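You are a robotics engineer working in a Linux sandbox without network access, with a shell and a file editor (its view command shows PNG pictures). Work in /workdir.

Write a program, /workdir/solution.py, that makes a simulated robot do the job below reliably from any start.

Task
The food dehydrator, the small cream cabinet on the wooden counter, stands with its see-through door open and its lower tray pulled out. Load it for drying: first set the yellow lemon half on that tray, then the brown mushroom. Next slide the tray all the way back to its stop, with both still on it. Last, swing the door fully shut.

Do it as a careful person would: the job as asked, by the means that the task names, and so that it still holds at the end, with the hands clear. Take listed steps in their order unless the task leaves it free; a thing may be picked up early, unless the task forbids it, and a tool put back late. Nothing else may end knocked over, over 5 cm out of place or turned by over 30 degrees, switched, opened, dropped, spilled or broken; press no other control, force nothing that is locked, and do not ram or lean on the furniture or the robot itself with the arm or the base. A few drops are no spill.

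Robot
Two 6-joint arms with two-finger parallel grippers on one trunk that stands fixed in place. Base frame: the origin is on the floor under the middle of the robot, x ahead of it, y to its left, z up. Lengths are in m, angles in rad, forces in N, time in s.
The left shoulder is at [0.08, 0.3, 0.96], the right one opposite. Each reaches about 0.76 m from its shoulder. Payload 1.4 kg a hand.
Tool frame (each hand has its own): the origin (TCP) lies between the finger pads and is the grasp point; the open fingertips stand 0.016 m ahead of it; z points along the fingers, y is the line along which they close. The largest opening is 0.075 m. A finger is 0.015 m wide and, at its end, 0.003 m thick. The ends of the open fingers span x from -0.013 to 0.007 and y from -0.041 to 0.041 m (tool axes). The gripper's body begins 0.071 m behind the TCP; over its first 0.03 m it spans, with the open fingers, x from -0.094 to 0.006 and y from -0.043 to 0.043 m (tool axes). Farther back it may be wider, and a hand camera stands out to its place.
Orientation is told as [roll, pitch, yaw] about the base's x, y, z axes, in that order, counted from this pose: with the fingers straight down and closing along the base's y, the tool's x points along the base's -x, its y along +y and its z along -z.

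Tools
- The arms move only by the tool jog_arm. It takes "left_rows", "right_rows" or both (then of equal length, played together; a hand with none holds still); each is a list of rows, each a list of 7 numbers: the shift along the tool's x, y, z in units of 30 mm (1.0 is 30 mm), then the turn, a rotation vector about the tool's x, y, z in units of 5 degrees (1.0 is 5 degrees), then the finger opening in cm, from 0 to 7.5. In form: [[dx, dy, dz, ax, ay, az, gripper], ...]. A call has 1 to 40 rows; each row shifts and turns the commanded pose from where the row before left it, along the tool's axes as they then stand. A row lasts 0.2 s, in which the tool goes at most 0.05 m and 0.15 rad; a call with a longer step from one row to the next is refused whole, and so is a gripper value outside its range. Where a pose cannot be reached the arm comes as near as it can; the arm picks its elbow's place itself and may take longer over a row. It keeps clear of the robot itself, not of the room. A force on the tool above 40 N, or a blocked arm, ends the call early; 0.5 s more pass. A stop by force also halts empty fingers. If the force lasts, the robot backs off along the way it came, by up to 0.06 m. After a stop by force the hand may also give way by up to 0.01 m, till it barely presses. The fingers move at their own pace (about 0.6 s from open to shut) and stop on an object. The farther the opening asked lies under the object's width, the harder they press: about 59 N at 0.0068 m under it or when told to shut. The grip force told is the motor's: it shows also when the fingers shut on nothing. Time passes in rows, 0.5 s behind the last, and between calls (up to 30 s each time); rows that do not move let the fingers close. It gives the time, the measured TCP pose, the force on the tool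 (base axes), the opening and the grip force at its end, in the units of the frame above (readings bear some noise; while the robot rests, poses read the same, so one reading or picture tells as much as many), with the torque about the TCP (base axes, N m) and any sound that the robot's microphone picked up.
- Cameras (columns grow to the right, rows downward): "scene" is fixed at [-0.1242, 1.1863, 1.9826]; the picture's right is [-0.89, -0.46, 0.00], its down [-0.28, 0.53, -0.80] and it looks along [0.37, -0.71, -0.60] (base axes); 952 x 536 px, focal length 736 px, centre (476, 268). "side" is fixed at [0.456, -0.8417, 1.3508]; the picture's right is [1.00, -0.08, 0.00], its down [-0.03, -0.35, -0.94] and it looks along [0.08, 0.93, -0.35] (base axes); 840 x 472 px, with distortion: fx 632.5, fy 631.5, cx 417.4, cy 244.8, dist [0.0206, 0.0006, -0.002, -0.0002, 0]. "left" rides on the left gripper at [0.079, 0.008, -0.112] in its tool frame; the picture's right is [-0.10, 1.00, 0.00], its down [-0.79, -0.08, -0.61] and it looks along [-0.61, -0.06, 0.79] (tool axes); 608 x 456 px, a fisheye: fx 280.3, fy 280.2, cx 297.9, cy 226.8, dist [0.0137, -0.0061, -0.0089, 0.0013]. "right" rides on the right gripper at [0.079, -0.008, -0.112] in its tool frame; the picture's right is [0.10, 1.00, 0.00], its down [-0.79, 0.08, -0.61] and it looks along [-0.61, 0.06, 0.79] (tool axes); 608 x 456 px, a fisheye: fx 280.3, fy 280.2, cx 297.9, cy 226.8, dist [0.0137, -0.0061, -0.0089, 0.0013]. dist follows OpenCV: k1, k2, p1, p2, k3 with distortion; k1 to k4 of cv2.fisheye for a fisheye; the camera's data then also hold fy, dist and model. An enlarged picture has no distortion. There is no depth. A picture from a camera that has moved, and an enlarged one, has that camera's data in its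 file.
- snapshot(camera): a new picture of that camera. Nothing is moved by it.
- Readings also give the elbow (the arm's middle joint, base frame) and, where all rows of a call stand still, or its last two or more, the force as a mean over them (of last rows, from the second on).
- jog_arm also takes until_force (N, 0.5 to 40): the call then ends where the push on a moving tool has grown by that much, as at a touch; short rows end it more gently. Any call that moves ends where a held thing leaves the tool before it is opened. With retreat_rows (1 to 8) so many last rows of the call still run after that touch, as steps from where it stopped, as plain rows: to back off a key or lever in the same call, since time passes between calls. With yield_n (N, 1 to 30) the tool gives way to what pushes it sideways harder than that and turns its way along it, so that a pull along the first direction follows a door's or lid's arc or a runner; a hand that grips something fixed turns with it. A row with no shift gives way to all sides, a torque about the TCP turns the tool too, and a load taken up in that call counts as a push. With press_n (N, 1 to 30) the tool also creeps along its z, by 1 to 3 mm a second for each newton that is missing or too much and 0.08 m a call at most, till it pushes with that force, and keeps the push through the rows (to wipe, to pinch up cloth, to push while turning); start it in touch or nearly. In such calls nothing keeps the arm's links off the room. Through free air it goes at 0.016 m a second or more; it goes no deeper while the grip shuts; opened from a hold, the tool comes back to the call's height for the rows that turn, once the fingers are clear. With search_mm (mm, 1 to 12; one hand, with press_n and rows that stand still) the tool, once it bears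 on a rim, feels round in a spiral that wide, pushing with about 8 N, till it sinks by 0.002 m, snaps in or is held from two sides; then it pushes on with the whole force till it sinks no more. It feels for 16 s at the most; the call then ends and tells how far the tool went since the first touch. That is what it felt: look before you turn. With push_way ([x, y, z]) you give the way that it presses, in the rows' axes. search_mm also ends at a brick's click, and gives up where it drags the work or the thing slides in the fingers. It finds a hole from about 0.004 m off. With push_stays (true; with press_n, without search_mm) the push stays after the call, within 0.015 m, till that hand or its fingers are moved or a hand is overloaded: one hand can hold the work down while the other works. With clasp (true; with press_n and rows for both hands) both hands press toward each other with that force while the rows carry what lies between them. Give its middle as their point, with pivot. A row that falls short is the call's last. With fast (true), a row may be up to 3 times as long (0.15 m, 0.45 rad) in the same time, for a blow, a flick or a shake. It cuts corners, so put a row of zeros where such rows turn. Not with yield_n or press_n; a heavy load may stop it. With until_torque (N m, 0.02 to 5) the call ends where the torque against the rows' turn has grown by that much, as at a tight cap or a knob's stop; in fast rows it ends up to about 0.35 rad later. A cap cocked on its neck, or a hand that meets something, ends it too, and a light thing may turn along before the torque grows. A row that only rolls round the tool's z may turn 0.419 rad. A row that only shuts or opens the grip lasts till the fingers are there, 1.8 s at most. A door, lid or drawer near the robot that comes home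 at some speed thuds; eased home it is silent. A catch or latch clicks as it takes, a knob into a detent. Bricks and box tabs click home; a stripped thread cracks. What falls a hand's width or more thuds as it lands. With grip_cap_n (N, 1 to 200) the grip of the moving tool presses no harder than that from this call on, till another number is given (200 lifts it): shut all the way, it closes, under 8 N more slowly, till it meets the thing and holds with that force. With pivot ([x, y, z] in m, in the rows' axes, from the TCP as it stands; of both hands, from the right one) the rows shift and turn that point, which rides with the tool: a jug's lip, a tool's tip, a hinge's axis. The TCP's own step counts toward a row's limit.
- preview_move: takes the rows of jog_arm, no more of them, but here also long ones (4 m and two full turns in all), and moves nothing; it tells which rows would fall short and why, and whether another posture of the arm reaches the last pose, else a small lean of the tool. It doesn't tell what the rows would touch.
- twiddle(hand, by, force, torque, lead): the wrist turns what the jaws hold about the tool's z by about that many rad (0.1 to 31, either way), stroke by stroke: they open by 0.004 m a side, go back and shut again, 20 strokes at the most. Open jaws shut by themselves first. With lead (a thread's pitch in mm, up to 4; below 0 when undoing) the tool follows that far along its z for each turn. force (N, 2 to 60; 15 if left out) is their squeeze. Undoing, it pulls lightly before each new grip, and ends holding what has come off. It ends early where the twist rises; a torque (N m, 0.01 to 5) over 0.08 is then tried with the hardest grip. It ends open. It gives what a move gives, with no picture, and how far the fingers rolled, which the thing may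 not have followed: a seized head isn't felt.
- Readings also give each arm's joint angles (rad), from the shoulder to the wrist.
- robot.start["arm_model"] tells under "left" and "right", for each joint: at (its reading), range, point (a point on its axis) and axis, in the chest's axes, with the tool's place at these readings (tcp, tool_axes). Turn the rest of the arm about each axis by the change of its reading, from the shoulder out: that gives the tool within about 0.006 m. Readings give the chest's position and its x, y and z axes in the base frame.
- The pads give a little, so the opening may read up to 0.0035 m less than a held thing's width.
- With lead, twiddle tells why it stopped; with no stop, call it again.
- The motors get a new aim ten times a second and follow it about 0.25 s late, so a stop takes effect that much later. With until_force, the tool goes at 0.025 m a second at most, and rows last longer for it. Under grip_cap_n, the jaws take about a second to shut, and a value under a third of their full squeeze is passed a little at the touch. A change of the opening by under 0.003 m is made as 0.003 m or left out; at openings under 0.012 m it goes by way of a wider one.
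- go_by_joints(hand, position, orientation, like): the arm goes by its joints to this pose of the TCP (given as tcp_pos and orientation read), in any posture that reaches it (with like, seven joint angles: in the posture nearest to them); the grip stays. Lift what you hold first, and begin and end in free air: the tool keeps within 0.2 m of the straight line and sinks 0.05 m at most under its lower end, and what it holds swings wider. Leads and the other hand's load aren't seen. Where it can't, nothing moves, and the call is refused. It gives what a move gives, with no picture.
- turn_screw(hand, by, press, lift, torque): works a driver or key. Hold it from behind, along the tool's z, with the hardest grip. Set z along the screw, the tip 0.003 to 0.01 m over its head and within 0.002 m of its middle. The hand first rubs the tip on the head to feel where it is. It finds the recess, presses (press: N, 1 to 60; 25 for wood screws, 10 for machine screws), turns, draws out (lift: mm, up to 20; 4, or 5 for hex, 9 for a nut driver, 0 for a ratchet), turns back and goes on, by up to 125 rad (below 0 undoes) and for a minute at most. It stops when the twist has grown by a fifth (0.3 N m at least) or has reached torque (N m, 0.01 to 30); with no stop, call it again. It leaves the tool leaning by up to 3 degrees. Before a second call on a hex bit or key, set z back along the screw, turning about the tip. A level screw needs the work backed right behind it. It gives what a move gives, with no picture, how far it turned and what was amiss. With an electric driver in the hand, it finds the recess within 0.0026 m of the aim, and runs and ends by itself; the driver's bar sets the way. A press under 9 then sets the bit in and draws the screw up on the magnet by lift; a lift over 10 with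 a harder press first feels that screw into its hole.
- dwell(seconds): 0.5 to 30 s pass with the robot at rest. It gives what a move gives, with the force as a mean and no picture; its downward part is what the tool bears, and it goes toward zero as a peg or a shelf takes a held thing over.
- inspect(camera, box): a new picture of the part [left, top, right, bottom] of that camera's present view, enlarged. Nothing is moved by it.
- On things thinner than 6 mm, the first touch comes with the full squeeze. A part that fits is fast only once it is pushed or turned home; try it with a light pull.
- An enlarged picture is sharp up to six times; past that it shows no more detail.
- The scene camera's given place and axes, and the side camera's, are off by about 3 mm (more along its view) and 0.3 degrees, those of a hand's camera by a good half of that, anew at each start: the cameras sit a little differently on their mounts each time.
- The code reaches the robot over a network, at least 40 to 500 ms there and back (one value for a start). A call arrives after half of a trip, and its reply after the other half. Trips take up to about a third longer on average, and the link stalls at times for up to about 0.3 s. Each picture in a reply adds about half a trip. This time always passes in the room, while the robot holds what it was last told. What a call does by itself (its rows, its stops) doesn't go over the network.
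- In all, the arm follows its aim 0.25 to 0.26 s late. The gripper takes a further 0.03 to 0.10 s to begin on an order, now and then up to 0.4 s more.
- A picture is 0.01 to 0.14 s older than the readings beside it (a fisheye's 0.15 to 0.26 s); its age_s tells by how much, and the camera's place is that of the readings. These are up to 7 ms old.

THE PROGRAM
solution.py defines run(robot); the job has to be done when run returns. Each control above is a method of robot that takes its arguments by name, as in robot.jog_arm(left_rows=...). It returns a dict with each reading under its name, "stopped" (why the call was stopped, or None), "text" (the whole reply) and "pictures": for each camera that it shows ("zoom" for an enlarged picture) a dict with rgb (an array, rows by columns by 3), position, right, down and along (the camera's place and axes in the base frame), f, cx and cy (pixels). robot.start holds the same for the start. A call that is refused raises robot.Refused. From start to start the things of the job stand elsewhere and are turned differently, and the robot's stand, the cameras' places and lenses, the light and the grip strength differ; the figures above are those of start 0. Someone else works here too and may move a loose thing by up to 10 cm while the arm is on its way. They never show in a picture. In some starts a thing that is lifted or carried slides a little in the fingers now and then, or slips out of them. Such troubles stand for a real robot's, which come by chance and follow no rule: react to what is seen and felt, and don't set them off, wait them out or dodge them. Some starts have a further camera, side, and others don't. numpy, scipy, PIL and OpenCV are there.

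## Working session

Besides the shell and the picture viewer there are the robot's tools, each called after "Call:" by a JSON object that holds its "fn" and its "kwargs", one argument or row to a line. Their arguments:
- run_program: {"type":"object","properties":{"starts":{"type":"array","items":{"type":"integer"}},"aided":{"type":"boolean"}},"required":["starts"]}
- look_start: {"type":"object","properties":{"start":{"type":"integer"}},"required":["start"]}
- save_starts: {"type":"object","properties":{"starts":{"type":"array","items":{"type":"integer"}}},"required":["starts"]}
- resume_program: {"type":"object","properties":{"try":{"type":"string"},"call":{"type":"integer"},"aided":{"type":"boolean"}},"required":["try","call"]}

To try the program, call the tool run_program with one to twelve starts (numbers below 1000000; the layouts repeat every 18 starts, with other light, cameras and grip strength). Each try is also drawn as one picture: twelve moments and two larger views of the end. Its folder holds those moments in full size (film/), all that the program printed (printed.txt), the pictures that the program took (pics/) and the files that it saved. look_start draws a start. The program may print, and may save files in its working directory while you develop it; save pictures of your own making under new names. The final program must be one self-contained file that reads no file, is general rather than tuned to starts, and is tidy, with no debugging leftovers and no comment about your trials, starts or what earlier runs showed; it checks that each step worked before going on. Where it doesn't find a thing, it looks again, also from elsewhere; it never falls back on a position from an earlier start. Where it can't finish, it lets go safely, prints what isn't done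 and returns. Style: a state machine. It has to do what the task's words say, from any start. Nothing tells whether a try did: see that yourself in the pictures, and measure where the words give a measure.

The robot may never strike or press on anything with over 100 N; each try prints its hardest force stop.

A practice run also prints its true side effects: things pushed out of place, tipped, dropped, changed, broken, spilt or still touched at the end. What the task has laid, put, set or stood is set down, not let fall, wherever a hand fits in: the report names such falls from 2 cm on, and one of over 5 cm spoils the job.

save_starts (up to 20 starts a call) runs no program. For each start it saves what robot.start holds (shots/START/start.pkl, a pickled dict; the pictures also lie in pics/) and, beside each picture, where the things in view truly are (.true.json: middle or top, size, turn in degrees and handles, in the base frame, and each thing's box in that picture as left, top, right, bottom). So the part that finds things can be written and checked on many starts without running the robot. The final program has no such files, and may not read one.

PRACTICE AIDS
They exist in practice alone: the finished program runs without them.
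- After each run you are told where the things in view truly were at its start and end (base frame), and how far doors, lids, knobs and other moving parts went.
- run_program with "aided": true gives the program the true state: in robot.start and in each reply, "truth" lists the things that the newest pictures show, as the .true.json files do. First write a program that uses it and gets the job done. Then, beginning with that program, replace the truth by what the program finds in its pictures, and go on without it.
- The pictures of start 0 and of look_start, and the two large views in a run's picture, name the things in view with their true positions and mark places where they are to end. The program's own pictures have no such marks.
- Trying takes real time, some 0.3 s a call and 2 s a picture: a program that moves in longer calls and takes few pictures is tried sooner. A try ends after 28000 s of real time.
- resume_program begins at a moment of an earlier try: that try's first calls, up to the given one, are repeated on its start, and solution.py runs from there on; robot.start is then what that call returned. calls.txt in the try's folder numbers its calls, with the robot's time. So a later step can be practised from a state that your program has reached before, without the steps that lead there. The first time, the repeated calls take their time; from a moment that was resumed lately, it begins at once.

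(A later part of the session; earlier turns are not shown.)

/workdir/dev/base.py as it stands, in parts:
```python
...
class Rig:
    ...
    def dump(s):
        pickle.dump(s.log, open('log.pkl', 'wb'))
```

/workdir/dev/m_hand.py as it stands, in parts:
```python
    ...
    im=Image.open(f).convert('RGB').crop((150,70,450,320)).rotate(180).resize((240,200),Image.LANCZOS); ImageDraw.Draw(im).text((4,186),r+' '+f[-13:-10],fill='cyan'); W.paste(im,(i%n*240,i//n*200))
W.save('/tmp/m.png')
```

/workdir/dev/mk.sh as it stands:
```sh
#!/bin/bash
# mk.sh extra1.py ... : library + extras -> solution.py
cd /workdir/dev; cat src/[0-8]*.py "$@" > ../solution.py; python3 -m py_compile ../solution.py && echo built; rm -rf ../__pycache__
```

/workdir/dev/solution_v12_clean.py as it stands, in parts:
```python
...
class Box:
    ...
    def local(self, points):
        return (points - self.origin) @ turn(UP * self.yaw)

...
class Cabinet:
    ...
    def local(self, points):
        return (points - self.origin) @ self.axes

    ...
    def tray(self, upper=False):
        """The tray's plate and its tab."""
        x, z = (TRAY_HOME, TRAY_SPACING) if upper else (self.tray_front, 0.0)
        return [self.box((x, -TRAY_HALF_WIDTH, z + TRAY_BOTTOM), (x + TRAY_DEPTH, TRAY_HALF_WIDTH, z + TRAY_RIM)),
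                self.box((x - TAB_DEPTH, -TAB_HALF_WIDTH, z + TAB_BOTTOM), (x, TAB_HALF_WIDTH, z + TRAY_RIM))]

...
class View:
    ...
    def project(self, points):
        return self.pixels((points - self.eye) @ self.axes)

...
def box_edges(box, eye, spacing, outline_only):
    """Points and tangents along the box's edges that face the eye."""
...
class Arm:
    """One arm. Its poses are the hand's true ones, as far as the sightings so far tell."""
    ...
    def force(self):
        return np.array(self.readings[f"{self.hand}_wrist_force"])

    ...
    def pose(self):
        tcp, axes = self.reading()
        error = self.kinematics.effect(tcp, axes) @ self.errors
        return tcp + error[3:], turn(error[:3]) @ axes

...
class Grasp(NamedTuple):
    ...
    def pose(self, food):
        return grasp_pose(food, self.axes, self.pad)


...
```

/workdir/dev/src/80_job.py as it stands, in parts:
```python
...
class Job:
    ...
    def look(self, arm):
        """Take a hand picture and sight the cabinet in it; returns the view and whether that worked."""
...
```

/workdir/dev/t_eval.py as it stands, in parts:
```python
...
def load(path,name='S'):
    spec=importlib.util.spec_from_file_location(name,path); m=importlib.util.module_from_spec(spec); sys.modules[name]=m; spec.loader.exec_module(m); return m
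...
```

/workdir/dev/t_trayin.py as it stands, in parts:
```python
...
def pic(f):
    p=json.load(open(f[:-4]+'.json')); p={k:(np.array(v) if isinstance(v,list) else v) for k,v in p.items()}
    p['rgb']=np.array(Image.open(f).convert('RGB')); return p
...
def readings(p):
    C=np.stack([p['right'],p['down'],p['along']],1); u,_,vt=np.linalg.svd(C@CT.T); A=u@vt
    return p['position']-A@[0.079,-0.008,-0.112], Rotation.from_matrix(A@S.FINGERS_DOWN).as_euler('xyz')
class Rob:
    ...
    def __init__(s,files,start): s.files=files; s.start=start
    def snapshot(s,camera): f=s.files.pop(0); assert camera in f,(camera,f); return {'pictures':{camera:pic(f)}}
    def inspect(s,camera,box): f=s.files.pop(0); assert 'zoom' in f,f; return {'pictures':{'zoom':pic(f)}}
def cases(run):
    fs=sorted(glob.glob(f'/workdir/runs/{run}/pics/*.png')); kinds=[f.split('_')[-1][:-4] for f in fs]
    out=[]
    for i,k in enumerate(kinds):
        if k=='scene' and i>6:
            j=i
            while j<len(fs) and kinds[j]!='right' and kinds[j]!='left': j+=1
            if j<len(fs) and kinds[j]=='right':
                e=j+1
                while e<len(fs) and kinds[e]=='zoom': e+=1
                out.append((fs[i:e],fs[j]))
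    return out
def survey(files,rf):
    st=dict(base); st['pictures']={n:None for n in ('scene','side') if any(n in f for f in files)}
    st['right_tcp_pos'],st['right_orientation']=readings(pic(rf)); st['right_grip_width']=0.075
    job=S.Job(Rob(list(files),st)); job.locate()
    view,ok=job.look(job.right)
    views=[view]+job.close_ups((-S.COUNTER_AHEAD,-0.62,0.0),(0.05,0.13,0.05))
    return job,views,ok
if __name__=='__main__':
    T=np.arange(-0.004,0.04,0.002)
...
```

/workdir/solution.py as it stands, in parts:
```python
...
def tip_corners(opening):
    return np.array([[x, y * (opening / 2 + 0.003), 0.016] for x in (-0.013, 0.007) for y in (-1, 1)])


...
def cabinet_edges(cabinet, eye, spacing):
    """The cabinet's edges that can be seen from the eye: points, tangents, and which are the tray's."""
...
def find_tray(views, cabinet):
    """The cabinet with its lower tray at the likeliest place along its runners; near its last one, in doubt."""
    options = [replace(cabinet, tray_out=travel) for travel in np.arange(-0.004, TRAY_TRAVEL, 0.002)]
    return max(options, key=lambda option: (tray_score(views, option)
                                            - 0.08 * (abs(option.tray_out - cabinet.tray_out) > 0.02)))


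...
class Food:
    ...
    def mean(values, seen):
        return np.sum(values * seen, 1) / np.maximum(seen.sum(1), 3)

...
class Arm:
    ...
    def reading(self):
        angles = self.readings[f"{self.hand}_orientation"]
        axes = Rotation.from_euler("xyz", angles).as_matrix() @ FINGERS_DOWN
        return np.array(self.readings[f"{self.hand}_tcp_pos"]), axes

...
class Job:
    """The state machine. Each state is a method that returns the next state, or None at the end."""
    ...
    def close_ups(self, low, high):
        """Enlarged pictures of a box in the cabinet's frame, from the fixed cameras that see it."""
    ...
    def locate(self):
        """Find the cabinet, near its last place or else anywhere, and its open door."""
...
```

```bash
cd /workdir/dev; export OMP_NUM_THREADS=1; cat > t_p.py <<'E'
from t_trayin import *
import cv2
run=sys.argv[1]; ims=[]
fs=sorted(glob.glob(f'/workdir/runs/{run}/pics/*.png'))
for files,rf in cases(run)[:4]:
    job,views,ok=survey(files,rf); c=job.cabinet=S.replace(job.cabinet,tray_out=0.004)
    nxt=[f for f in fs if f>files[-1] and 'right' in f][0]; r=job.right.readings
    r['right_tcp_pos'],r['right_orientation']=readings(pic(nxt)); r['right_grip_width']=0.005; job.robot.files=[nxt]
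    job.right.covariance=job.right.covariance+np.diag(S.DRIFT**2)
    before=c.local(job.right.pose()[0]); v,ok=job.look(job.right)
    print(nxt[-13:],ok,'before',before.round(4),'after',c.local(job.right.pose()[0]).round(4),'rim',S.TRAY_HOME,S.TRAY_BOTTOM,S.TRAY_RIM)
    im=cv2.resize(v.picture['rgb'],None,fx=2,fy=2,interpolation=cv2.INTER_CUBIC)
    for b in c.tray():
        for u in v.project(S.box_edges(b,v.eye,0.005,True)[0]): cv2.circle(im,(int(2*u[0]+.5),int(2*u[1]+.5)),1,(0,255,0),-1)
    ims.append(np.rot90(im[150:750,380:860],-1))
Image.fromarray(np.vstack([np.hstack(ims[:2]),np.hstack(ims[2:4])])).save('/tmp/m.png')
E
python3 t_p.py 086_start5096; awk '$1>=44' ../runs/086_start5096/calls.txt | awk '{printf "%s", substr($4,1,1)} END{print ""}'; head -3 ../runs/086_start5096/calls.txt; ls ../runs/086_start5096/pics/*.png | sed 's/.*\///' | tr '\n' ' ' | cut -c380-1400
```

```text
110_right.png True before [-0.0502 -0.0353  0.0359] after [-0.0538 -0.0496  0.0408] rim 0.024 0.04 0.05
142_right.png True before [-0.0383 -0.0514  0.0374] after [-0.0466 -0.0685  0.0364] rim 0.024 0.04 0.05
173_right.png True before [-0.042  -0.0486  0.0384] after [-0.0467 -0.0691  0.0329] rim 0.024 0.04 0.05
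204_right.png True before [-0.0394 -0.0512  0.0372] after [-0.0459 -0.0706  0.0312] rim 0.024 0.04 0.05
jjsjsjjjjjjjsiijjsjjjjjjjjjjjjjjjjssiisiijjsjjjjjjjjjjjjjjjjjjssiisiijjsjjjjjjjjjjjjjjjjjjssiisiijjsjjjjjjjjjjjjjjjjjjssiisiijjsjjjjjjjjjjjjjjjjjssiisiijjsjjjjjjjjjjjjjssiisiijjsjjjjjjjjjjjjjjjssii
1 0.1 s snapshot
2 0.3 s snapshot
3 1.9 s inspect
 102_zoom.png 103_zoom.png 104_right.png 105_zoom.png 106_zoom.png 110_right.png 132_scene.png 133_side.png 134_zoom.png 135_zoom.png 136_right.png 137_zoom.png 138_zoom.png 142_right.png 164_scene.png 165_side.png 166_zoom.png 167_zoom.png 168_right.png 169_zoom.png 170_zoom.png 173_right.png 195_scene.png 196_side.png 197_zoom.png 198_zoom.png 199_right.png 200_zoom.png 201_zoom.png 204_right.png 224_scene.png 225_side.png 226_zoom.png 227_zoom.png 228_right.png 229_zoom.png 230_zoom.png 233_right.png 249_scene.png 250_side.png 251_zoom.png 252_zoom.png 253_right.png 254_zoom.png 255_zoom.png 258_left.png 276_left.png 277_right.png 278_zoom.png 279_zoom.png 
```

View /tmp/m.png

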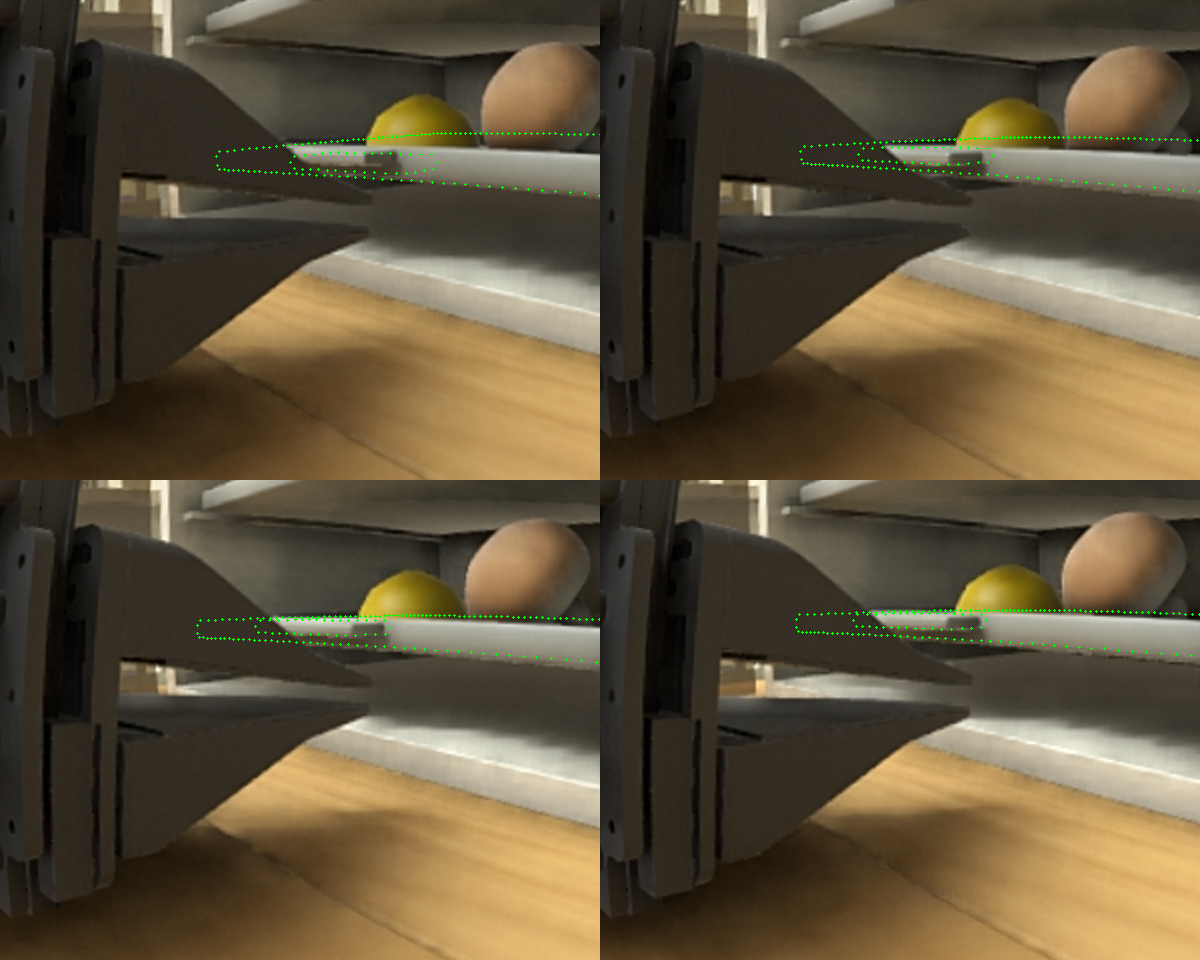

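```bash
cd /workdir/dev; export OMP_NUM_THREADS=1; n=$(grep -n "^def sight_cabinet" ../solution.py | cut -d: -f1); sed -n "${n},$((n+32))p" ../solution.py; n=$(grep -n "^def cabinet_edges" ../solution.py | cut -d: -f1); sed -n "${n},$((n+31))p" ../solution.py; n=$(grep -n "    def effect" ../solution.py | cut -d: -f1); sed -n "${n},$((n+9))p" ../solution.py; cat > t_p2.py <<'E'
from t_trayin import *
import cv2
def play(run,draw=True):
    fs=sorted(glob.glob(f'/workdir/runs/{run}/pics/*.png')); fs=[f for f in fs if '/000_' not in f]
    kinds=[f.split('_')[-1][:-4] for f in fs]; ims=[]
    st=dict(base); st['pictures']={n:None for n in ('scene','side') if n in kinds}
    n=len(st['pictures']); rob=Rob([],st); job=S.Job(rob); arm=job.right; r=arm.readings; last=None; since=0
    for i,f in enumerate(fs[:-1]):
        if kinds[i]=='left': break
        if kinds[i]=='scene':
            if last is not None:
                r['right_tcp_pos'],r['right_orientation']=readings(pic(fs[i+2*n])); job.cabinet=S.replace(job.cabinet,tray_out=0.0)
            rob.files=fs[i:i+2*n]; job.locate()
        if kinds[i]!='right': continue
        r['right_tcp_pos'],r['right_orientation']=t,o=readings(pic(f))
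        if last is not None: arm.covariance=arm.covariance+np.diag(S.DRIFT**2)*min(np.linalg.norm(t-last)*1.5/0.3,1.1)
        last=t; rolled=abs(arm.reading()[1][2,1])>0.7
        if kinds[i+1]=='zoom':
            r['right_grip_width']=0.075; rob.files=fs[i:i+1+n]; view,ok=job.look(arm); since=0
            job.cabinet=S.find_tray([view]+job.close_ups((-S.COUNTER_AHEAD,-0.62,0.0),(0.05,0.13,0.05)),job.cabinet); continue
        since+=1
        if since==2: continue
        r['right_grip_width']=0.005 if rolled else 0.055; rob.files=[f]; c=job.cabinet
        before=arm.pose(); v,ok=job.look(arm)
        if rolled:
            tip=lambda p:c.local(p[0]+S.tip_corners(0.005).mean(0)@p[1].T)*1000
            print(run[-4:],f[-13:-10],ok,'tray',round(c.tray_out*1000),'tip before',tip(before).round(1),'after',tip(arm.pose()).round(1),'read',tip(arm.reading()).round(1),'err',np.degrees(arm.errors[:6]).round(1),(arm.errors[6:]*1000).round(1))
            im=cv2.resize(v.picture['rgb'],None,fx=1.5,fy=1.5,interpolation=cv2.INTER_CUBIC)
            for u in v.project(S.cabinet_edges(c,v.eye,0.006)[0]): cv2.circle(im,(int(1.5*u[0]+.5),int(1.5*u[1]+.5)),1,(0,255,0),-1)
            for u in v.project(arm.pose()[0]+S.tip_corners(0.005)@arm.pose()[1].T): cv2.circle(im,(int(1.5*u[0]+.5),int(1.5*u[1]+.5)),1,(255,0,0),-1)
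            ims.append(np.rot90(im[60:660,240:840],-1))
    return ims
if __name__=='__main__':
    ims=[im for run in sys.argv[1:] for im in play(run)][:6]; ims+=[ims[0]*0]*(6-len(ims))
    Image.fromarray(np.vstack([np.hstack(ims[:3]),np.hstack(ims[3:6])])).save('/tmp/m.png')
E
python3 t_p2.py 086_start5096
```

```text
def sight_cabinet(view, tcp, cabinet, effect, covariance):
    """Fit the cabinet's edges in a hand picture.

    The unknowns are the arm's errors, which have this covariance and turn the hand about the TCP
    and shift it as the matrix `effect` tells, and, last, a change of the tray's travel.
    """
    spread = block_diag(np.linalg.cholesky(covariance), 0.002)
    count = len(spread)

    def edges(now, spacing):
        move = effect @ now[:-1]
        eye = tcp + move[3:] + turn(move[:3]) @ (view.eye - tcp)
        points, tangents, on_tray = cabinet_edges(replace(cabinet, tray_out=cabinet.tray_out + now[-1]), eye, spacing)
        slide = np.outer(on_tray, -cabinet.axes[:, 0])

        def place(x, along=0.0):
            move = x[..., :-1] @ effect.T
            p = points + along * tangents + (x[..., -1, None, None] - now[-1]) * slide
            return tcp + (p - tcp - move[..., None, 3:]) @ turn(move[..., :3])
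        return place, tangents @ turn(move[:3])

    place, _ = edges(np.zeros(count), 0.025)
    tries = RANDOM.normal(size=(4000, count))
    for reach, scatter in ((10, 0.35), (7, 0.22), (5, 0.14), (3, 0.08)):
        uv = view.project(place(tries @ spread.T))
        way = view.project(place(tries @ spread.T, 1e-3)) - uv
        score = mean_edge_score(view, uv, np.stack([way[..., 1], -way[..., 0]], -1), reach)
        best = tries[np.argsort(0.002 * np.sum(tries ** 2, -1) - score)[:40]]
        tries = np.vstack([best, np.repeat(best, 30, 0) + RANDOM.normal(size=(1200, count)) * scatter])
    fits = [fit_edges(lambda now: [edges(now, 0.01)], [view], spread, (7, 5, 3, 2, 2), spread @ start)
            for start in (np.zeros(count), *best[::10])]
    return max(fits, key=lambda fit: fit[2] - 0.003 * np.sum(np.linalg.solve(spread, fit[0]) ** 2))

def cabinet_edges(cabinet, eye, spacing):
    """The cabinet's edges that can be seen from the eye: points, tangents, and which are the tray's."""
    d, w, t = CABINET_DEPTH, CABINET_HALF_WIDTH, CABINET_WALL
    seam, rounding = CAVITY_TOP + t, 0.003
    parts = []
    p, way = box_edges(cabinet.box((0, -w, 0), (d, w, seam)), eye, spacing, False)
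    parts.append((p, way, 0))
    head = cabinet.box((rounding, rounding - w, seam), (d - rounding, w - rounding, CABINET_HEIGHT - rounding))
    p, way = box_edges(head, eye, spacing, False)
    above = cabinet.local(p)[:, 2] > seam + 1e-3
    parts.append((p[above], way[above], 0))
    if cabinet.local(eye)[0] < 0:
        p, way = box_edges(cabinet.box((0, t - w, t), (1e-6, w - t, CAVITY_TOP)), eye, spacing, False)
        flat = np.abs(way @ cabinet.axes[:, 0]) < 0.5
        parts.append((p[flat], way[flat], 0))
    for upper in (False, True):
        plate, tab = cabinet.tray(upper)
        p, way = box_edges(plate, eye, spacing * 0.6, True)
        x = cabinet.local(p)[:, 0]
        keep = x < max(plate.low[0] + 1e-3, 0.0)
        parts.append((p[keep], way[keep], not upper))
        p, way = box_edges(tab, eye, spacing * 0.4, True)
        keep = cabinet.local(p)[:, 0] < tab.high[0] - 1e-3
        parts.append((p[keep], way[keep], not upper))
    points, tangents = np.vstack([p for p, _, _ in parts]), np.vstack([way for _, way, _ in parts])
    on_tray = np.concatenate([np.full(len(p), bool(flag)) for p, _, flag in parts])
    solids = [head] + cabinet.shell()[1:] + cabinet.tray() + cabinet.tray(True)
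    solids.append(cabinet.box((0, -w, CAVITY_TOP), (d, w, seam)))
    seen = ~np.any([solid.hides(eye, points) for solid in solids], 0)
    return points[seen], tangents[seen], on_tray[seen]


    def effect(self, tcp, axes):
        """How small errors of the six joints and of the arm's stand turn (rows 0-2) and shift the tool."""
        at = self.solve(tcp, axes)
        joints = [(UP, self.base), (at.sideways, at.shoulder), (at.sideways, at.elbow),
                  (at.sideways, at.knuckle), (at.across, at.wrist), (axes[:, 2], at.wrist)]
        columns = [np.concatenate([axis, np.cross(axis, tcp - point)]) for axis, point in joints]
        return np.hstack([np.array(columns).T, np.eye(6)[:, 3:]])


# ------------------------------------------------------------------ pictures
5096 078 True tray 160 tip before [-180.6  -59.2   42.3] after [-183.6  -66.2   39.8] read [-164.2  -53.4   28.7] err [-0.7  0.1  0.8 -3.8 -2.   0.1] [-21.9 -13.4   4.6]
5096 110 True tray 6 tip before [-37.  -53.4  42.4] after [-37.5 -55.9  36.2] read [-18.2 -42.6  25.4] err [-0.7 -0.1  0.7 -2.8 -2.9 -0.2] [-22.7 -15.1   4.4]
5096 142 True tray 4 tip before [-35.4 -62.4  43.8] after [-36.9 -63.6  36.6] read [-16.8 -50.5  25.5] err [-0.7 -0.1  0.7 -2.7 -3.5 -0.3] [-23.3 -16.7   5.5]
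5096 173 True tray 4 tip before [-37.2 -65.7  41.7] after [-39.1 -65.2  34.9] read [-18.9 -52.2  24.1] err [-0.7  0.   0.8 -2.6 -3.9  0.1] [-22.7 -18.4   7.9]
5096 204 True tray 4 tip before [-36.7 -66.8  39.8] after [-38.7 -66.7  33. ] read [-18.1 -52.9  21.8] err [-0.5  0.2  0.7 -2.4 -3.6  0.2] [-22.2 -20.   10.6]
5096 233 True tray 4 tip before [-35.2 -67.7  42.5] after [-40.1 -65.2  37.7] read [-19.2 -52.7  26.1] err [-0.   0.1  1.4 -4.  -3.6 -1.2] [-20.8 -23.7  10.5]
```

View /tmp/m.png

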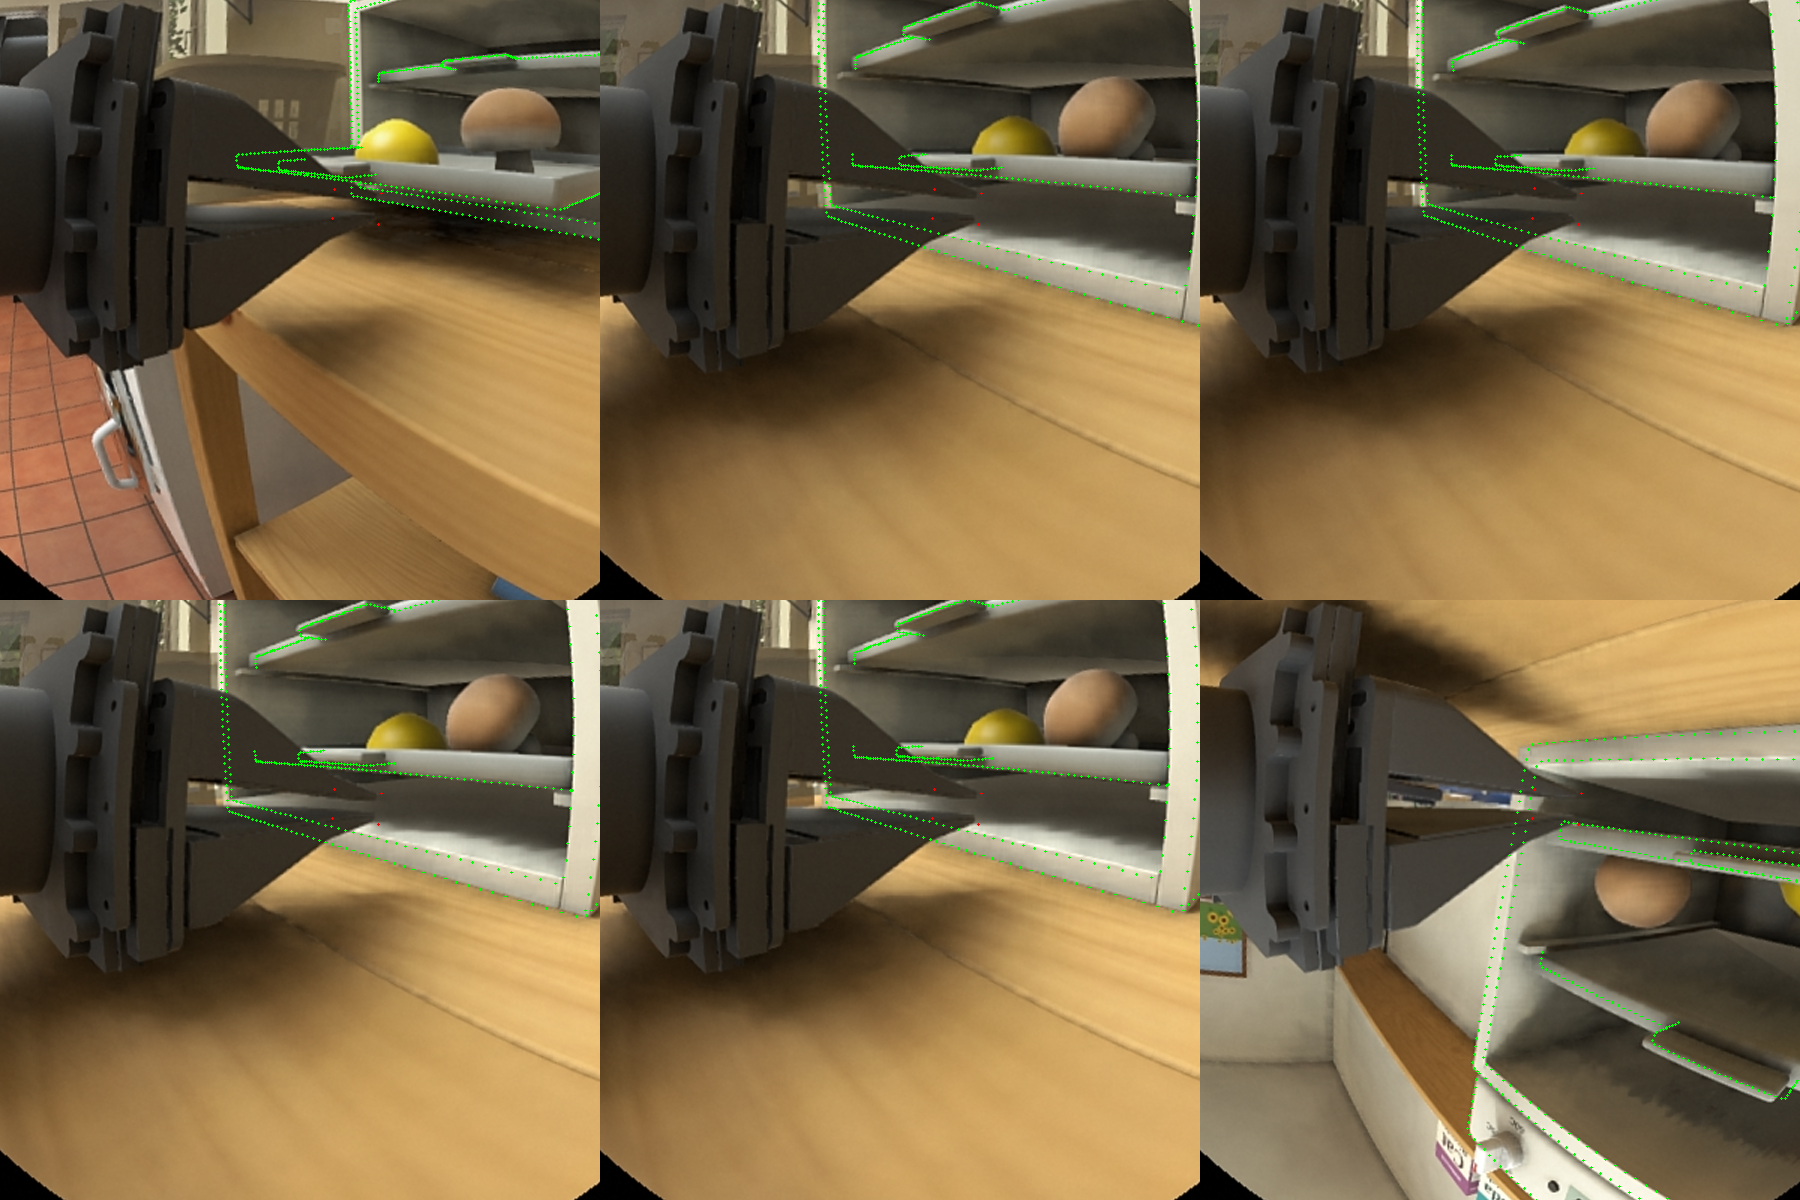

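```bash
cd /workdir/dev; cat > dbg_press.py <<'E'


_follow = Arm.follow
_press = Arm.press
def _loud_press(self, pose, way, give):
    def follow(arm, poses, step):
        _follow(arm, poses, step)
        d = (arm.pose()[0] - pose[0]) * 1000
        print(f"   aim {(poses[-1][0] - pose[0]) @ way * 1000:.1f} reached {d @ way:.1f} dz {d[2]:.1f} dy {d[1]:.1f} f {-arm.force @ way:.1f} fz {arm.force[2]:.1f}")
    d = (self.pose()[0] - pose[0]) * 1000
    print("press", give, d.round(1))
    Arm.follow = follow
    try:
        return _press(self, pose, way, give)
    finally:
        Arm.follow = _follow
Arm.press = _loud_press
_push = Job.push_tray
def _loud_push(self):
    print("push", self.cabinet.tray_out, self.tray_presses)
    return _push(self)
Job.push_tray = _loud_push
E
./mk.sh dbg_press.py; sed -n '76,80p' ../runs/086_start5096/calls.txt
```

```text
built
76 170.9 s jog_arm
77 177.7 s jog_arm
78 177.8 s snapshot
79 178.0 s snapshot
80 178.2 s inspect
```

Call:
{"fn": "resume_program", "kwargs": {
  "try": "086_start5096",
  "call": 78
}}

```text
start 5096: the program ran to its end; ended at 288 s after 46 calls; force stops 0; side effects: none; picture: runs/087_start5096/film.png
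truly, at the start (base frame, m): lemon half middle [0.646, -0.318, 0.915], turned 23.0 degrees; lower dehydrator tray mesh top [0.69, 0.03, 0.943], turned -90.0 degrees; mushroom middle [0.523, -0.403, 0.922], turned 171.0 degrees; lower dehydrator tray middle [0.687, 0.03, 0.943], slid to 0.16 (shut 0.0, open 0.17); dehydrator door middle [0.576, 0.211, 1.0], turned to 108.0 degrees (shut 0.0, open 110.0); tumble dryer start button middle [0.501, 0.415, 0.76], slid to -0.0 (shut 0.0, open 0.002); empty ginger ale can middle [0.6, -0.475, 0.944], turned -90.0 degrees; tumble dryer power button middle [0.501, 0.52, 0.76], slid to -0.0 (shut 0.0, open 0.002); empty lemonade can middle [0.61, -0.56, 0.944], turned -90.0 degrees; tumble dryer program dial middle [0.493, 0.675, 0.776], turned to 0.0 degrees (shut 0.0, open 315.0)
truly, at the end (base frame, m): lemon half middle [0.806, 0.044, 0.959], turned 57.0 degrees; mushroom middle [0.769, -0.044, 0.964], turned -152.0 degrees; lower dehydrator tray middle [0.847, 0.03, 0.943], slid to 0.0 (shut 0.0, open 0.17); dehydrator door middle [0.715, 0.025, 1.0], turned to 0.0 degrees (shut 0.0, open 110.0); dehydrator dial middle [0.709, -0.06, 1.13], turned to 0.0 degrees (shut 0.0, open 180.0); tumble dryer start button middle [0.501, 0.415, 0.76], slid to -0.0 (shut 0.0, open 0.002); upper dehydrator tray middle [0.847, 0.03, 1.018], slid to 0.0 (shut 0.0, open 0.17); tumble dryer power button middle [0.501, 0.52, 0.76], slid to -0.0 (shut 0.0, open 0.002); empty ginger ale can middle [0.6, -0.475, 0.944], turned -90.0 degrees; food dehydrator middle [0.85, 0.03, 1.03], turned -90.0 degrees
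truly, parts that move: lower dehydrator tray slides from 0 (shut) to 170 (open) mm: 160 at the start, -0 to 160 on the way, 0 at the end; dehydrator door turns from 0 (shut) to 110 (open) degrees: 108 at the start, 0 to 108 on the way, 0 at the end; tumble dryer start button slides from 0 (shut) to 2 (open) mm: -0 at the start, -0 to -0 on the way, -0 at the end; tumble dryer power button slides from 0 (shut) to 2 (open) mm: -0 at the start, -0 to -0 on the way, -0 at the end; tumble dryer program dial turns from 0 (shut) to 315 (open) degrees: 0 at the start, 0 to 0 on the way, 0 at the end; dehydrator dial turns from 0 (shut) to 180 (open) degrees: 0 at the start, 0 to 0 on the way, 0 at the end; charger switch turns from -7 (shut) to 7 (open) degrees: -7 at the start, -7 to -7 on the way, -7 at the end; left charger contact slides from 0 (shut) to 7 (open) mm: -0 at the start, -0 to -0 on the way, -0 at the end
push 0.006 0
press 0.002 [-8.1  1.9  0.6]
   aim -6.0 reached -5.6 dz 1.1 dy 2.1 f 10.6 fz 0.9
   aim -4.8 reached -4.7 dz 1.0 dy 1.9 f 10.4 fz 1.2
   aim -3.6 reached -3.9 dz 0.8 dy 1.9 f 10.6 fz 1.1
   aim -2.4 reached -3.4 dz 0.5 dy 2.3 f 25.0 fz 2.7
press 0.003 [-11.7   1.1   7. ]
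   aim -6.0 reached -9.3 dz 7.4 dy 0.3 f 5.0 fz -0.4
   aim -4.2 reached -8.1 dz 5.9 dy 0.1 f 6.7 fz -2.2
   aim -2.4 reached -5.1 dz 6.2 dy -0.3 f 7.6 fz -2.8
   aim -0.6 reached -2.9 dz 6.3 dy 0.0 f 7.4 fz -1.1
   aim 1.2 reached -0.5 dz 5.7 dy 0.1 f 7.5 fz -1.7
   aim 3.0 reached 1.3 dz 6.3 dy 0.3 f 1.1 fz 0.1
   aim 4.8 reached 3.1 dz 5.1 dy 0.5 f 7.9 fz -2.2
   aim 6.6 reached 4.7 dz 5.4 dy -0.2 f 7.8 fz -1.5
   aim 8.4 reached 6.6 dz 5.1 dy 0.1 f 7.2 fz -1.5
   aim 10.2 reached 6.8 dz 5.2 dy -0.3 f 10.8 fz -1.6
   aim 12.0 reached 7.1 dz 5.2 dy 0.1 f 11.3 fz -1.5
   aim 13.8 reached 7.2 dz 5.6 dy -0.0 f 11.9 fz -0.8
```

```bash
cd /workdir/dev; cat > dbg_fric.py <<'E'


import pickle as _pickle
import sys as _sys
_LOG = []
_follow = Arm.follow
def _logged(self, poses, step):
    was = dict(hand=self.hand, read0=self.reading(), aim0=self.aim, drag0=self.drag.copy(), step=step,
               by=[_sys._getframe(k).f_code.co_name for k in (1, 2)], true0=self.pose())
    _follow(self, poses, step)
    _LOG.append(dict(was, read=self.reading(), aim=self.aim, drag=self.drag.copy(), goal=poses[-1], true=self.pose(),
                     effect=self.kinematics.effect(*self.aim)[:, :6], force=self.force))
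Arm.follow = _logged
def run(robot):
    try:
        Job(robot).run()
    finally:
        _pickle.dump(_LOG, open("fric.pkl", "wb"))
E
./mk.sh dbg_fric.py
```

```text
built
```

Call:
{"fn": "run_program", "kwargs": {
  "starts": [5096,5093,5077,5098]
}}

```text
start 5096: the program ran to its end; ended at 266 s after 123 calls; force stops 0; side effects: none; picture: runs/088_start5096/film.png
truly, at the start (base frame, m): lemon half middle [0.646, -0.318, 0.915], turned 23.0 degrees; lower dehydrator tray mesh top [0.69, 0.03, 0.943], turned -90.0 degrees; mushroom middle [0.523, -0.403, 0.922], turned 171.0 degrees; lower dehydrator tray middle [0.687, 0.03, 0.943], slid to 0.16 (shut 0.0, open 0.17); dehydrator door middle [0.576, 0.211, 1.0], turned to 108.0 degrees (shut 0.0, open 110.0); tumble dryer start button middle [0.501, 0.415, 0.76], slid to -0.0 (shut 0.0, open 0.002); empty ginger ale can middle [0.6, -0.475, 0.944], turned -90.0 degrees; tumble dryer power button middle [0.501, 0.52, 0.76], slid to -0.0 (shut 0.0, open 0.002); empty lemonade can middle [0.61, -0.56, 0.944], turned -90.0 degrees; tumble dryer program dial middle [0.493, 0.675, 0.776], turned to 0.0 degrees (shut 0.0, open 315.0)
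truly, at the end (base frame, m): lower dehydrator tray middle [0.847, 0.03, 0.943], slid to 0.0 (shut 0.0, open 0.17); dehydrator door middle [0.715, 0.025, 1.0], turned to 0.0 degrees (shut 0.0, open 110.0); dehydrator dial middle [0.709, -0.06, 1.13], turned to 0.0 degrees (shut 0.0, open 180.0); tumble dryer start button middle [0.501, 0.415, 0.76], slid to -0.0 (shut 0.0, open 0.002); upper dehydrator tray middle [0.847, 0.03, 1.018], slid to 0.0 (shut 0.0, open 0.17); tumble dryer power button middle [0.501, 0.52, 0.76], slid to -0.0 (shut 0.0, open 0.002); empty ginger ale can middle [0.6, -0.475, 0.944], turned -90.0 degrees; food dehydrator middle [0.85, 0.03, 1.03], turned -90.0 degrees
truly, parts that move: lower dehydrator tray slides from 0 (shut) to 170 (open) mm: 160 at the start, -0 to 160 on the way, 0 at the end; dehydrator door turns from 0 (shut) to 110 (open) degrees: 108 at the start, -0 to 108 on the way, 0 at the end; tumble dryer start button slides from 0 (shut) to 2 (open) mm: -0 at the start, -0 to -0 on the way, -0 at the end; tumble dryer power button slides from 0 (shut) to 2 (open) mm: -0 at the start, -0 to -0 on the way, -0 at the end; tumble dryer program dial turns from 0 (shut) to 315 (open) degrees: 0 at the start, 0 to 0 on the way, 0 at the end; dehydrator dial turns from 0 (shut) to 180 (open) degrees: 0 at the start, 0 to 0 on the way, 0 at the end; charger switch turns from -7 (shut) to 7 (open) degrees: -7 at the start, -7 to -7 on the way, -7 at the end; left charger contact slides from 0 (shut) to 7 (open) mm: -0 at the start, -0 to -0 on the way, -0 at the end

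start 5093: the program ran to its end; ended at 274 s after 135 calls; force stops 0; side effects: none; picture: runs/088_start5093/film.png
truly, at the start (base frame, m): lemon half middle [0.64, -0.279, 0.915], turned -176.0 degrees; lower dehydrator tray mesh top [0.69, -0.02, 0.943], turned -90.0 degrees; mushroom middle [0.681, -0.519, 0.922], turned -163.0 degrees; lower dehydrator tray middle [0.687, -0.02, 0.943], slid to 0.16 (shut 0.0, open 0.17); dehydrator door middle [0.576, 0.161, 1.0], turned to 108.0 degrees (shut 0.0, open 110.0); tumble dryer start button middle [0.501, 0.365, 0.76], slid to -0.0 (shut 0.0, open 0.002); tumble dryer power button middle [0.501, 0.47, 0.76], slid to -0.0 (shut 0.0, open 0.002); empty ginger ale can middle [0.6, -0.553, 0.944], turned -90.0 degrees; tumble dryer program dial middle [0.493, 0.625, 0.776], turned to 0.0 degrees (shut 0.0, open 315.0); empty lemonade can middle [0.61, -0.638, 0.944], turned -90.0 degrees; dehydrator dial middle [0.709, -0.11, 1.13], turned to 0.0 degrees (shut 0.0, open 180.0)
truly, at the end (base frame, m): lower dehydrator tray middle [0.847, -0.02, 0.943], slid to 0.0 (shut 0.0, open 0.17); dehydrator door middle [0.714, -0.025, 1.0], turned to 0.0 degrees (shut 0.0, open 110.0); dehydrator dial middle [0.709, -0.11, 1.13], turned to 0.0 degrees (shut 0.0, open 180.0); tumble dryer start button middle [0.501, 0.365, 0.76], slid to -0.0 (shut 0.0, open 0.002); upper dehydrator tray middle [0.847, -0.02, 1.018], slid to 0.0 (shut 0.0, open 0.17); tumble dryer power button middle [0.501, 0.47, 0.76], slid to -0.0 (shut 0.0, open 0.002); food dehydrator middle [0.85, -0.02, 1.03], turned -90.0 degrees
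truly, parts that move: lower dehydrator tray slides from 0 (shut) to 170 (open) mm: 160 at the start, -0 to 160 on the way, 0 at the end; dehydrator door turns from 0 (shut) to 110 (open) degrees: 108 at the start, -0 to 108 on the way, 0 at the end; tumble dryer start button slides from 0 (shut) to 2 (open) mm: -0 at the start, -0 to -0 on the way, -0 at the end; tumble dryer power button slides from 0 (shut) to 2 (open) mm: -0 at the start, -0 to -0 on the way, -0 at the end; tumble dryer program dial turns from 0 (shut) to 315 (open) degrees: 0 at the start, 0 to 0 on the way, 0 at the end; dehydrator dial turns from 0 (shut) to 180 (open) degrees: 0 at the start, 0 to 0 on the way, 0 at the end; upper dehydrator tray slides from 0 (shut) to 170 (open) mm: 0 at the start, 0 to 0 on the way, 0 at the end; clothes peg jaw turns from 0 (shut) to 14 (open) degrees: -0 at the start, -0 to -0 on the way, -0 at the end

start 5077: the program ran to its end; ended at 270 s after 130 calls; force stops 0; side effects: none; picture: runs/088_start5077/film.png
truly, at the start (base frame, m): lemon half middle [0.698, -0.176, 0.915], turned 33.0 degrees; lower dehydrator tray mesh top [0.74, -0.02, 0.943], turned -90.0 degrees; mushroom middle [0.59, -0.198, 0.922], turned 121.0 degrees; lower dehydrator tray middle [0.737, -0.02, 0.943], slid to 0.16 (shut 0.0, open 0.17); dehydrator door middle [0.626, 0.161, 1.0], turned to 108.0 degrees (shut 0.0, open 110.0); tumble dryer start button middle [0.551, 0.365, 0.76], slid to -0.0 (shut 0.0, open 0.002); tumble dryer power button middle [0.551, 0.47, 0.76], slid to -0.0 (shut 0.0, open 0.002); empty ginger ale can middle [0.65, -0.343, 0.944], turned -90.0 degrees; empty lemonade can middle [0.66, -0.428, 0.944], turned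 -90.0 degrees; tumble dryer program dial middle [0.543, 0.625, 0.776], turned to 0.0 degrees (shut 0.0, open 315.0); rechargeable battery middle [0.73, -0.558, 0.907], turned -90.0 degrees
truly, at the end (base frame, m): lemon half middle [0.822, 0.009, 0.959], turned 8.0 degrees; lower dehydrator tray middle [0.897, -0.02, 0.943], slid to 0.0 (shut 0.0, open 0.17); dehydrator door middle [0.764, -0.025, 1.0], turned to 0.0 degrees (shut 0.0, open 110.0); empty ginger ale can middle [0.65, -0.343, 0.944], turned -90.0 degrees; dehydrator dial middle [0.759, -0.11, 1.13], turned to 0.0 degrees (shut 0.0, open 180.0); empty lemonade can middle [0.66, -0.428, 0.944], turned -90.0 degrees; tumble dryer start button middle [0.551, 0.365, 0.76], slid to -0.0 (shut 0.0, open 0.002); upper dehydrator tray middle [0.897, -0.02, 1.018], slid to 0.0 (shut 0.0, open 0.17); food dehydrator middle [0.9, -0.02, 1.03], turned -90.0 degrees; tumble dryer power button middle [0.551, 0.47, 0.76], slid to -0.0 (shut 0.0, open 0.002)
truly, parts that move: lower dehydrator tray slides from 0 (shut) to 170 (open) mm: 160 at the start, -0 to 160 on the way, 0 at the end; dehydrator door turns from 0 (shut) to 110 (open) degrees: 108 at the start, -0 to 108 on the way, 0 at the end; tumble dryer start button slides from 0 (shut) to 2 (open) mm: -0 at the start, -0 to -0 on the way, -0 at the end; tumble dryer power button slides from 0 (shut) to 2 (open) mm: -0 at the start, -0 to -0 on the way, -0 at the end; tumble dryer program dial turns from 0 (shut) to 315 (open) degrees: 0 at the start, 0 to 0 on the way, 0 at the end; dehydrator dial turns from 0 (shut) to 180 (open) degrees: 0 at the start, 0 to 0 on the way, 0 at the end; upper dehydrator tray slides from 0 (shut) to 170 (open) mm: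 0 at the start, 0 to 0 on the way, 0 at the end; can crusher lever turns from 0 (shut) to 104 (open) degrees: -0 at the start, -0 to -0 on the way, -0 at the end

start 5098: the program ran to its end; ended at 238 s after 114 calls; force stops 0; side effects: none; picture: runs/088_start5098/film.png
truly, at the start (base frame, m): lemon half middle [0.58, -0.27, 0.915], turned -115.0 degrees; lower dehydrator tray mesh top [0.69, 0.03, 0.943], turned -90.0 degrees; mushroom middle [0.684, -0.286, 0.922], turned -48.0 degrees; lower dehydrator tray middle [0.687, 0.03, 0.943], slid to 0.16 (shut 0.0, open 0.17); dehydrator door middle [0.576, 0.211, 1.0], turned to 108.0 degrees (shut 0.0, open 110.0); tumble dryer start button middle [0.501, 0.415, 0.76], slid to -0.0 (shut 0.0, open 0.002); empty ginger ale can middle [0.6, -0.47, 0.944], turned -90.0 degrees; tumble dryer power button middle [0.501, 0.52, 0.76], slid to -0.0 (shut 0.0, open 0.002); empty lemonade can middle [0.61, -0.555, 0.944], turned -90.0 degrees; tumble dryer program dial middle [0.493, 0.675, 0.776], turned to 0.0 degrees (shut 0.0, open 315.0)
truly, at the end (base frame, m): lemon half middle [0.782, 0.059, 0.959], turned -85.0 degrees; lower dehydrator tray middle [0.847, 0.03, 0.943], slid to 0.0 (shut 0.0, open 0.17); dehydrator door middle [0.715, 0.025, 1.0], turned to 0.0 degrees (shut 0.0, open 110.0); dehydrator dial middle [0.709, -0.06, 1.13], turned to 0.0 degrees (shut 0.0, open 180.0); tumble dryer start button middle [0.501, 0.415, 0.76], slid to -0.0 (shut 0.0, open 0.002); upper dehydrator tray middle [0.847, 0.03, 1.018], slid to 0.0 (shut 0.0, open 0.17); empty ginger ale can middle [0.6, -0.47, 0.944], turned -90.0 degrees; tumble dryer power button middle [0.501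, 0.52, 0.76], slid to -0.0 (shut 0.0, open 0.002); food dehydrator middle [0.85, 0.03, 1.03], turned -90.0 degrees
truly, parts that move: lower dehydrator tray slides from 0 (shut) to 170 (open) mm: 160 at the start, -0 to 160 on the way, 0 at the end; dehydrator door turns from 0 (shut) to 110 (open) degrees: 108 at the start, 0 to 108 on the way, 0 at the end; tumble dryer start button slides from 0 (shut) to 2 (open) mm: -0 at the start, -0 to -0 on the way, -0 at the end; tumble dryer power button slides from 0 (shut) to 2 (open) mm: -0 at the start, -0 to -0 on the way, -0 at the end; tumble dryer program dial turns from 0 (shut) to 315 (open) degrees: 0 at the start, 0 to 0 on the way, 0 at the end; dehydrator dial turns from 0 (shut) to 180 (open) degrees: 0 at the start, 0 to 0 on the way, 0 at the end; upper dehydrator tray slides from 0 (shut) to 170 (open) mm: 0 at the start, 0 to 0 on the way, 0 at the end; clothes peg jaw turns from 0 (shut) to 14 (open) degrees: -0 at the start, -0 to -0 on the way, -0 at the end
```

```bash
cd /workdir/dev; ./mk.sh; cmp ../solution.py solution_v12_clean.py; cat > t_fric.py <<'E'
import pickle,glob,sys,numpy as np
from scipy.spatial.transform import Rotation as R
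LAG=np.array([0.17,0.65,0.42,0.38,0.28,0.3])
def err(read,aim): return np.concatenate([R.from_matrix(read[1]@aim[1].T).as_rotvec(),read[0]-aim[0]])
for f in sorted(glob.glob(f'/workdir/runs/{sys.argv[1]}_*/**/fric.pkl',recursive=True)):
    L=[l for l in pickle.load(open(f,'rb')) if l['hand']=='right']; X=[];Y=[]
    for l in L:
        if np.linalg.norm(l['aim'][0]-l['aim0'][0])>0.07 or l['by'][0] in('press','push_tray','swing_door'): continue
        d=np.degrees(np.linalg.lstsq(l['effect'],err(l['read'],l['aim'])-err(l['read0'],l['aim0']),rcond=1e-3)[0])
        X.append(l['drag']-l['drag0']);Y.append(d)
    X=np.array(X);Y=np.array(Y); k=(X*Y).sum(0)/(X*X).sum(0)
    print(f.split('/')[3],len(X),'true lag',(LAG-k).round(2),'ratio',((LAG-k)/LAG).round(2),'n',(abs(X)>1).sum(0),'rms',Y.std(0).round(2),(Y-X*k).std(0).round(2))
    print('   push dz:',' '.join(f"{l['by'][0][:2]}{(l['true'][0]-l['goal'][0])[2]*1000:.0f}" for l in L if 'push_tray' in l['by']))
    print('   shoulder:',' '.join(f'{-y/x+LAG[1]:.2f}' for x,y in zip(X[:,1],Y[:,1]) if abs(x)>1.5))
E
python3 t_fric.py 088
```

```text
built
088_start5077 34 true lag [0.2  0.95 0.47 0.3  0.32 0.23] ratio [1.18 1.46 1.12 0.8  1.13 0.75] n [19 21 14 13 17 18] rms [0.18 0.69 0.46 0.5  0.32 0.17] [0.17 0.5  0.46 0.49 0.32 0.14]
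   push dz: sl1 sl0 pu-1 pu-1 pu0 pu1 pr2 pr2 pr1 pr1 pr1 pr1 pr1 go-9
   shoulder: 1.29 0.91 1.45 1.06 0.95 0.84 1.06 1.53 0.88 1.25 1.14 0.77 0.67 0.55 0.59 0.78 0.79 0.73 0.73 0.69 1.27
088_start5093 36 true lag [0.17 0.8  0.34 0.42 0.32 0.26] ratio [0.98 1.23 0.8  1.1  1.15 0.87] n [20 20 22 20 20 15] rms [0.13 0.44 1.   0.63 0.31 0.16] [0.13 0.4  0.99 0.62 0.31 0.15]
   push dz: sl2 sl-0 pu-1 pu-1 pu-1 pu-1 pr-1 pr-1 pr-1 pr-1 pr-1 go-8
   shoulder: 0.76 0.77 0.75 0.71 0.82 0.78 0.62 0.68 0.70 0.53 0.94 1.22 1.06 1.04 0.68 1.07
088_start5096 28 true lag [0.16 0.78 0.46 0.36 0.34 0.25] ratio [0.94 1.2  1.09 0.94 1.23 0.83] n [14 12 10 13 11 12] rms [0.14 0.3  0.32 0.52 0.43 0.12] [0.14 0.26 0.32 0.52 0.42 0.1 ]
   push dz: sl2 sl-0 pu0 pu0 pu0 pu0 pr1 pr1 pr0 pr1 pr0 pr0 go-1
   shoulder: 1.06 0.67 0.69 0.64 0.69 0.72 0.65 1.02 0.75 0.63 0.78 1.05
088_start5098 27 true lag [0.21 0.82 0.41 0.3  0.35 0.32] ratio [1.22 1.26 0.97 0.8  1.23 1.07] n [ 9 11 12 14  7  9] rms [0.18 0.33 0.43 0.43 0.33 0.13] [0.18 0.26 0.43 0.42 0.33 0.13]
   push dz: sl1 sl-0 pu1 pu1 pu2 pu3 pr3 pr3 pr3 pr3 pr3 pr3 pr3 go-1
   shoulder: 0.84 0.71 0.46 0.82 0.93 0.84 0.81 1.00 0.75 0.70 1.16
```

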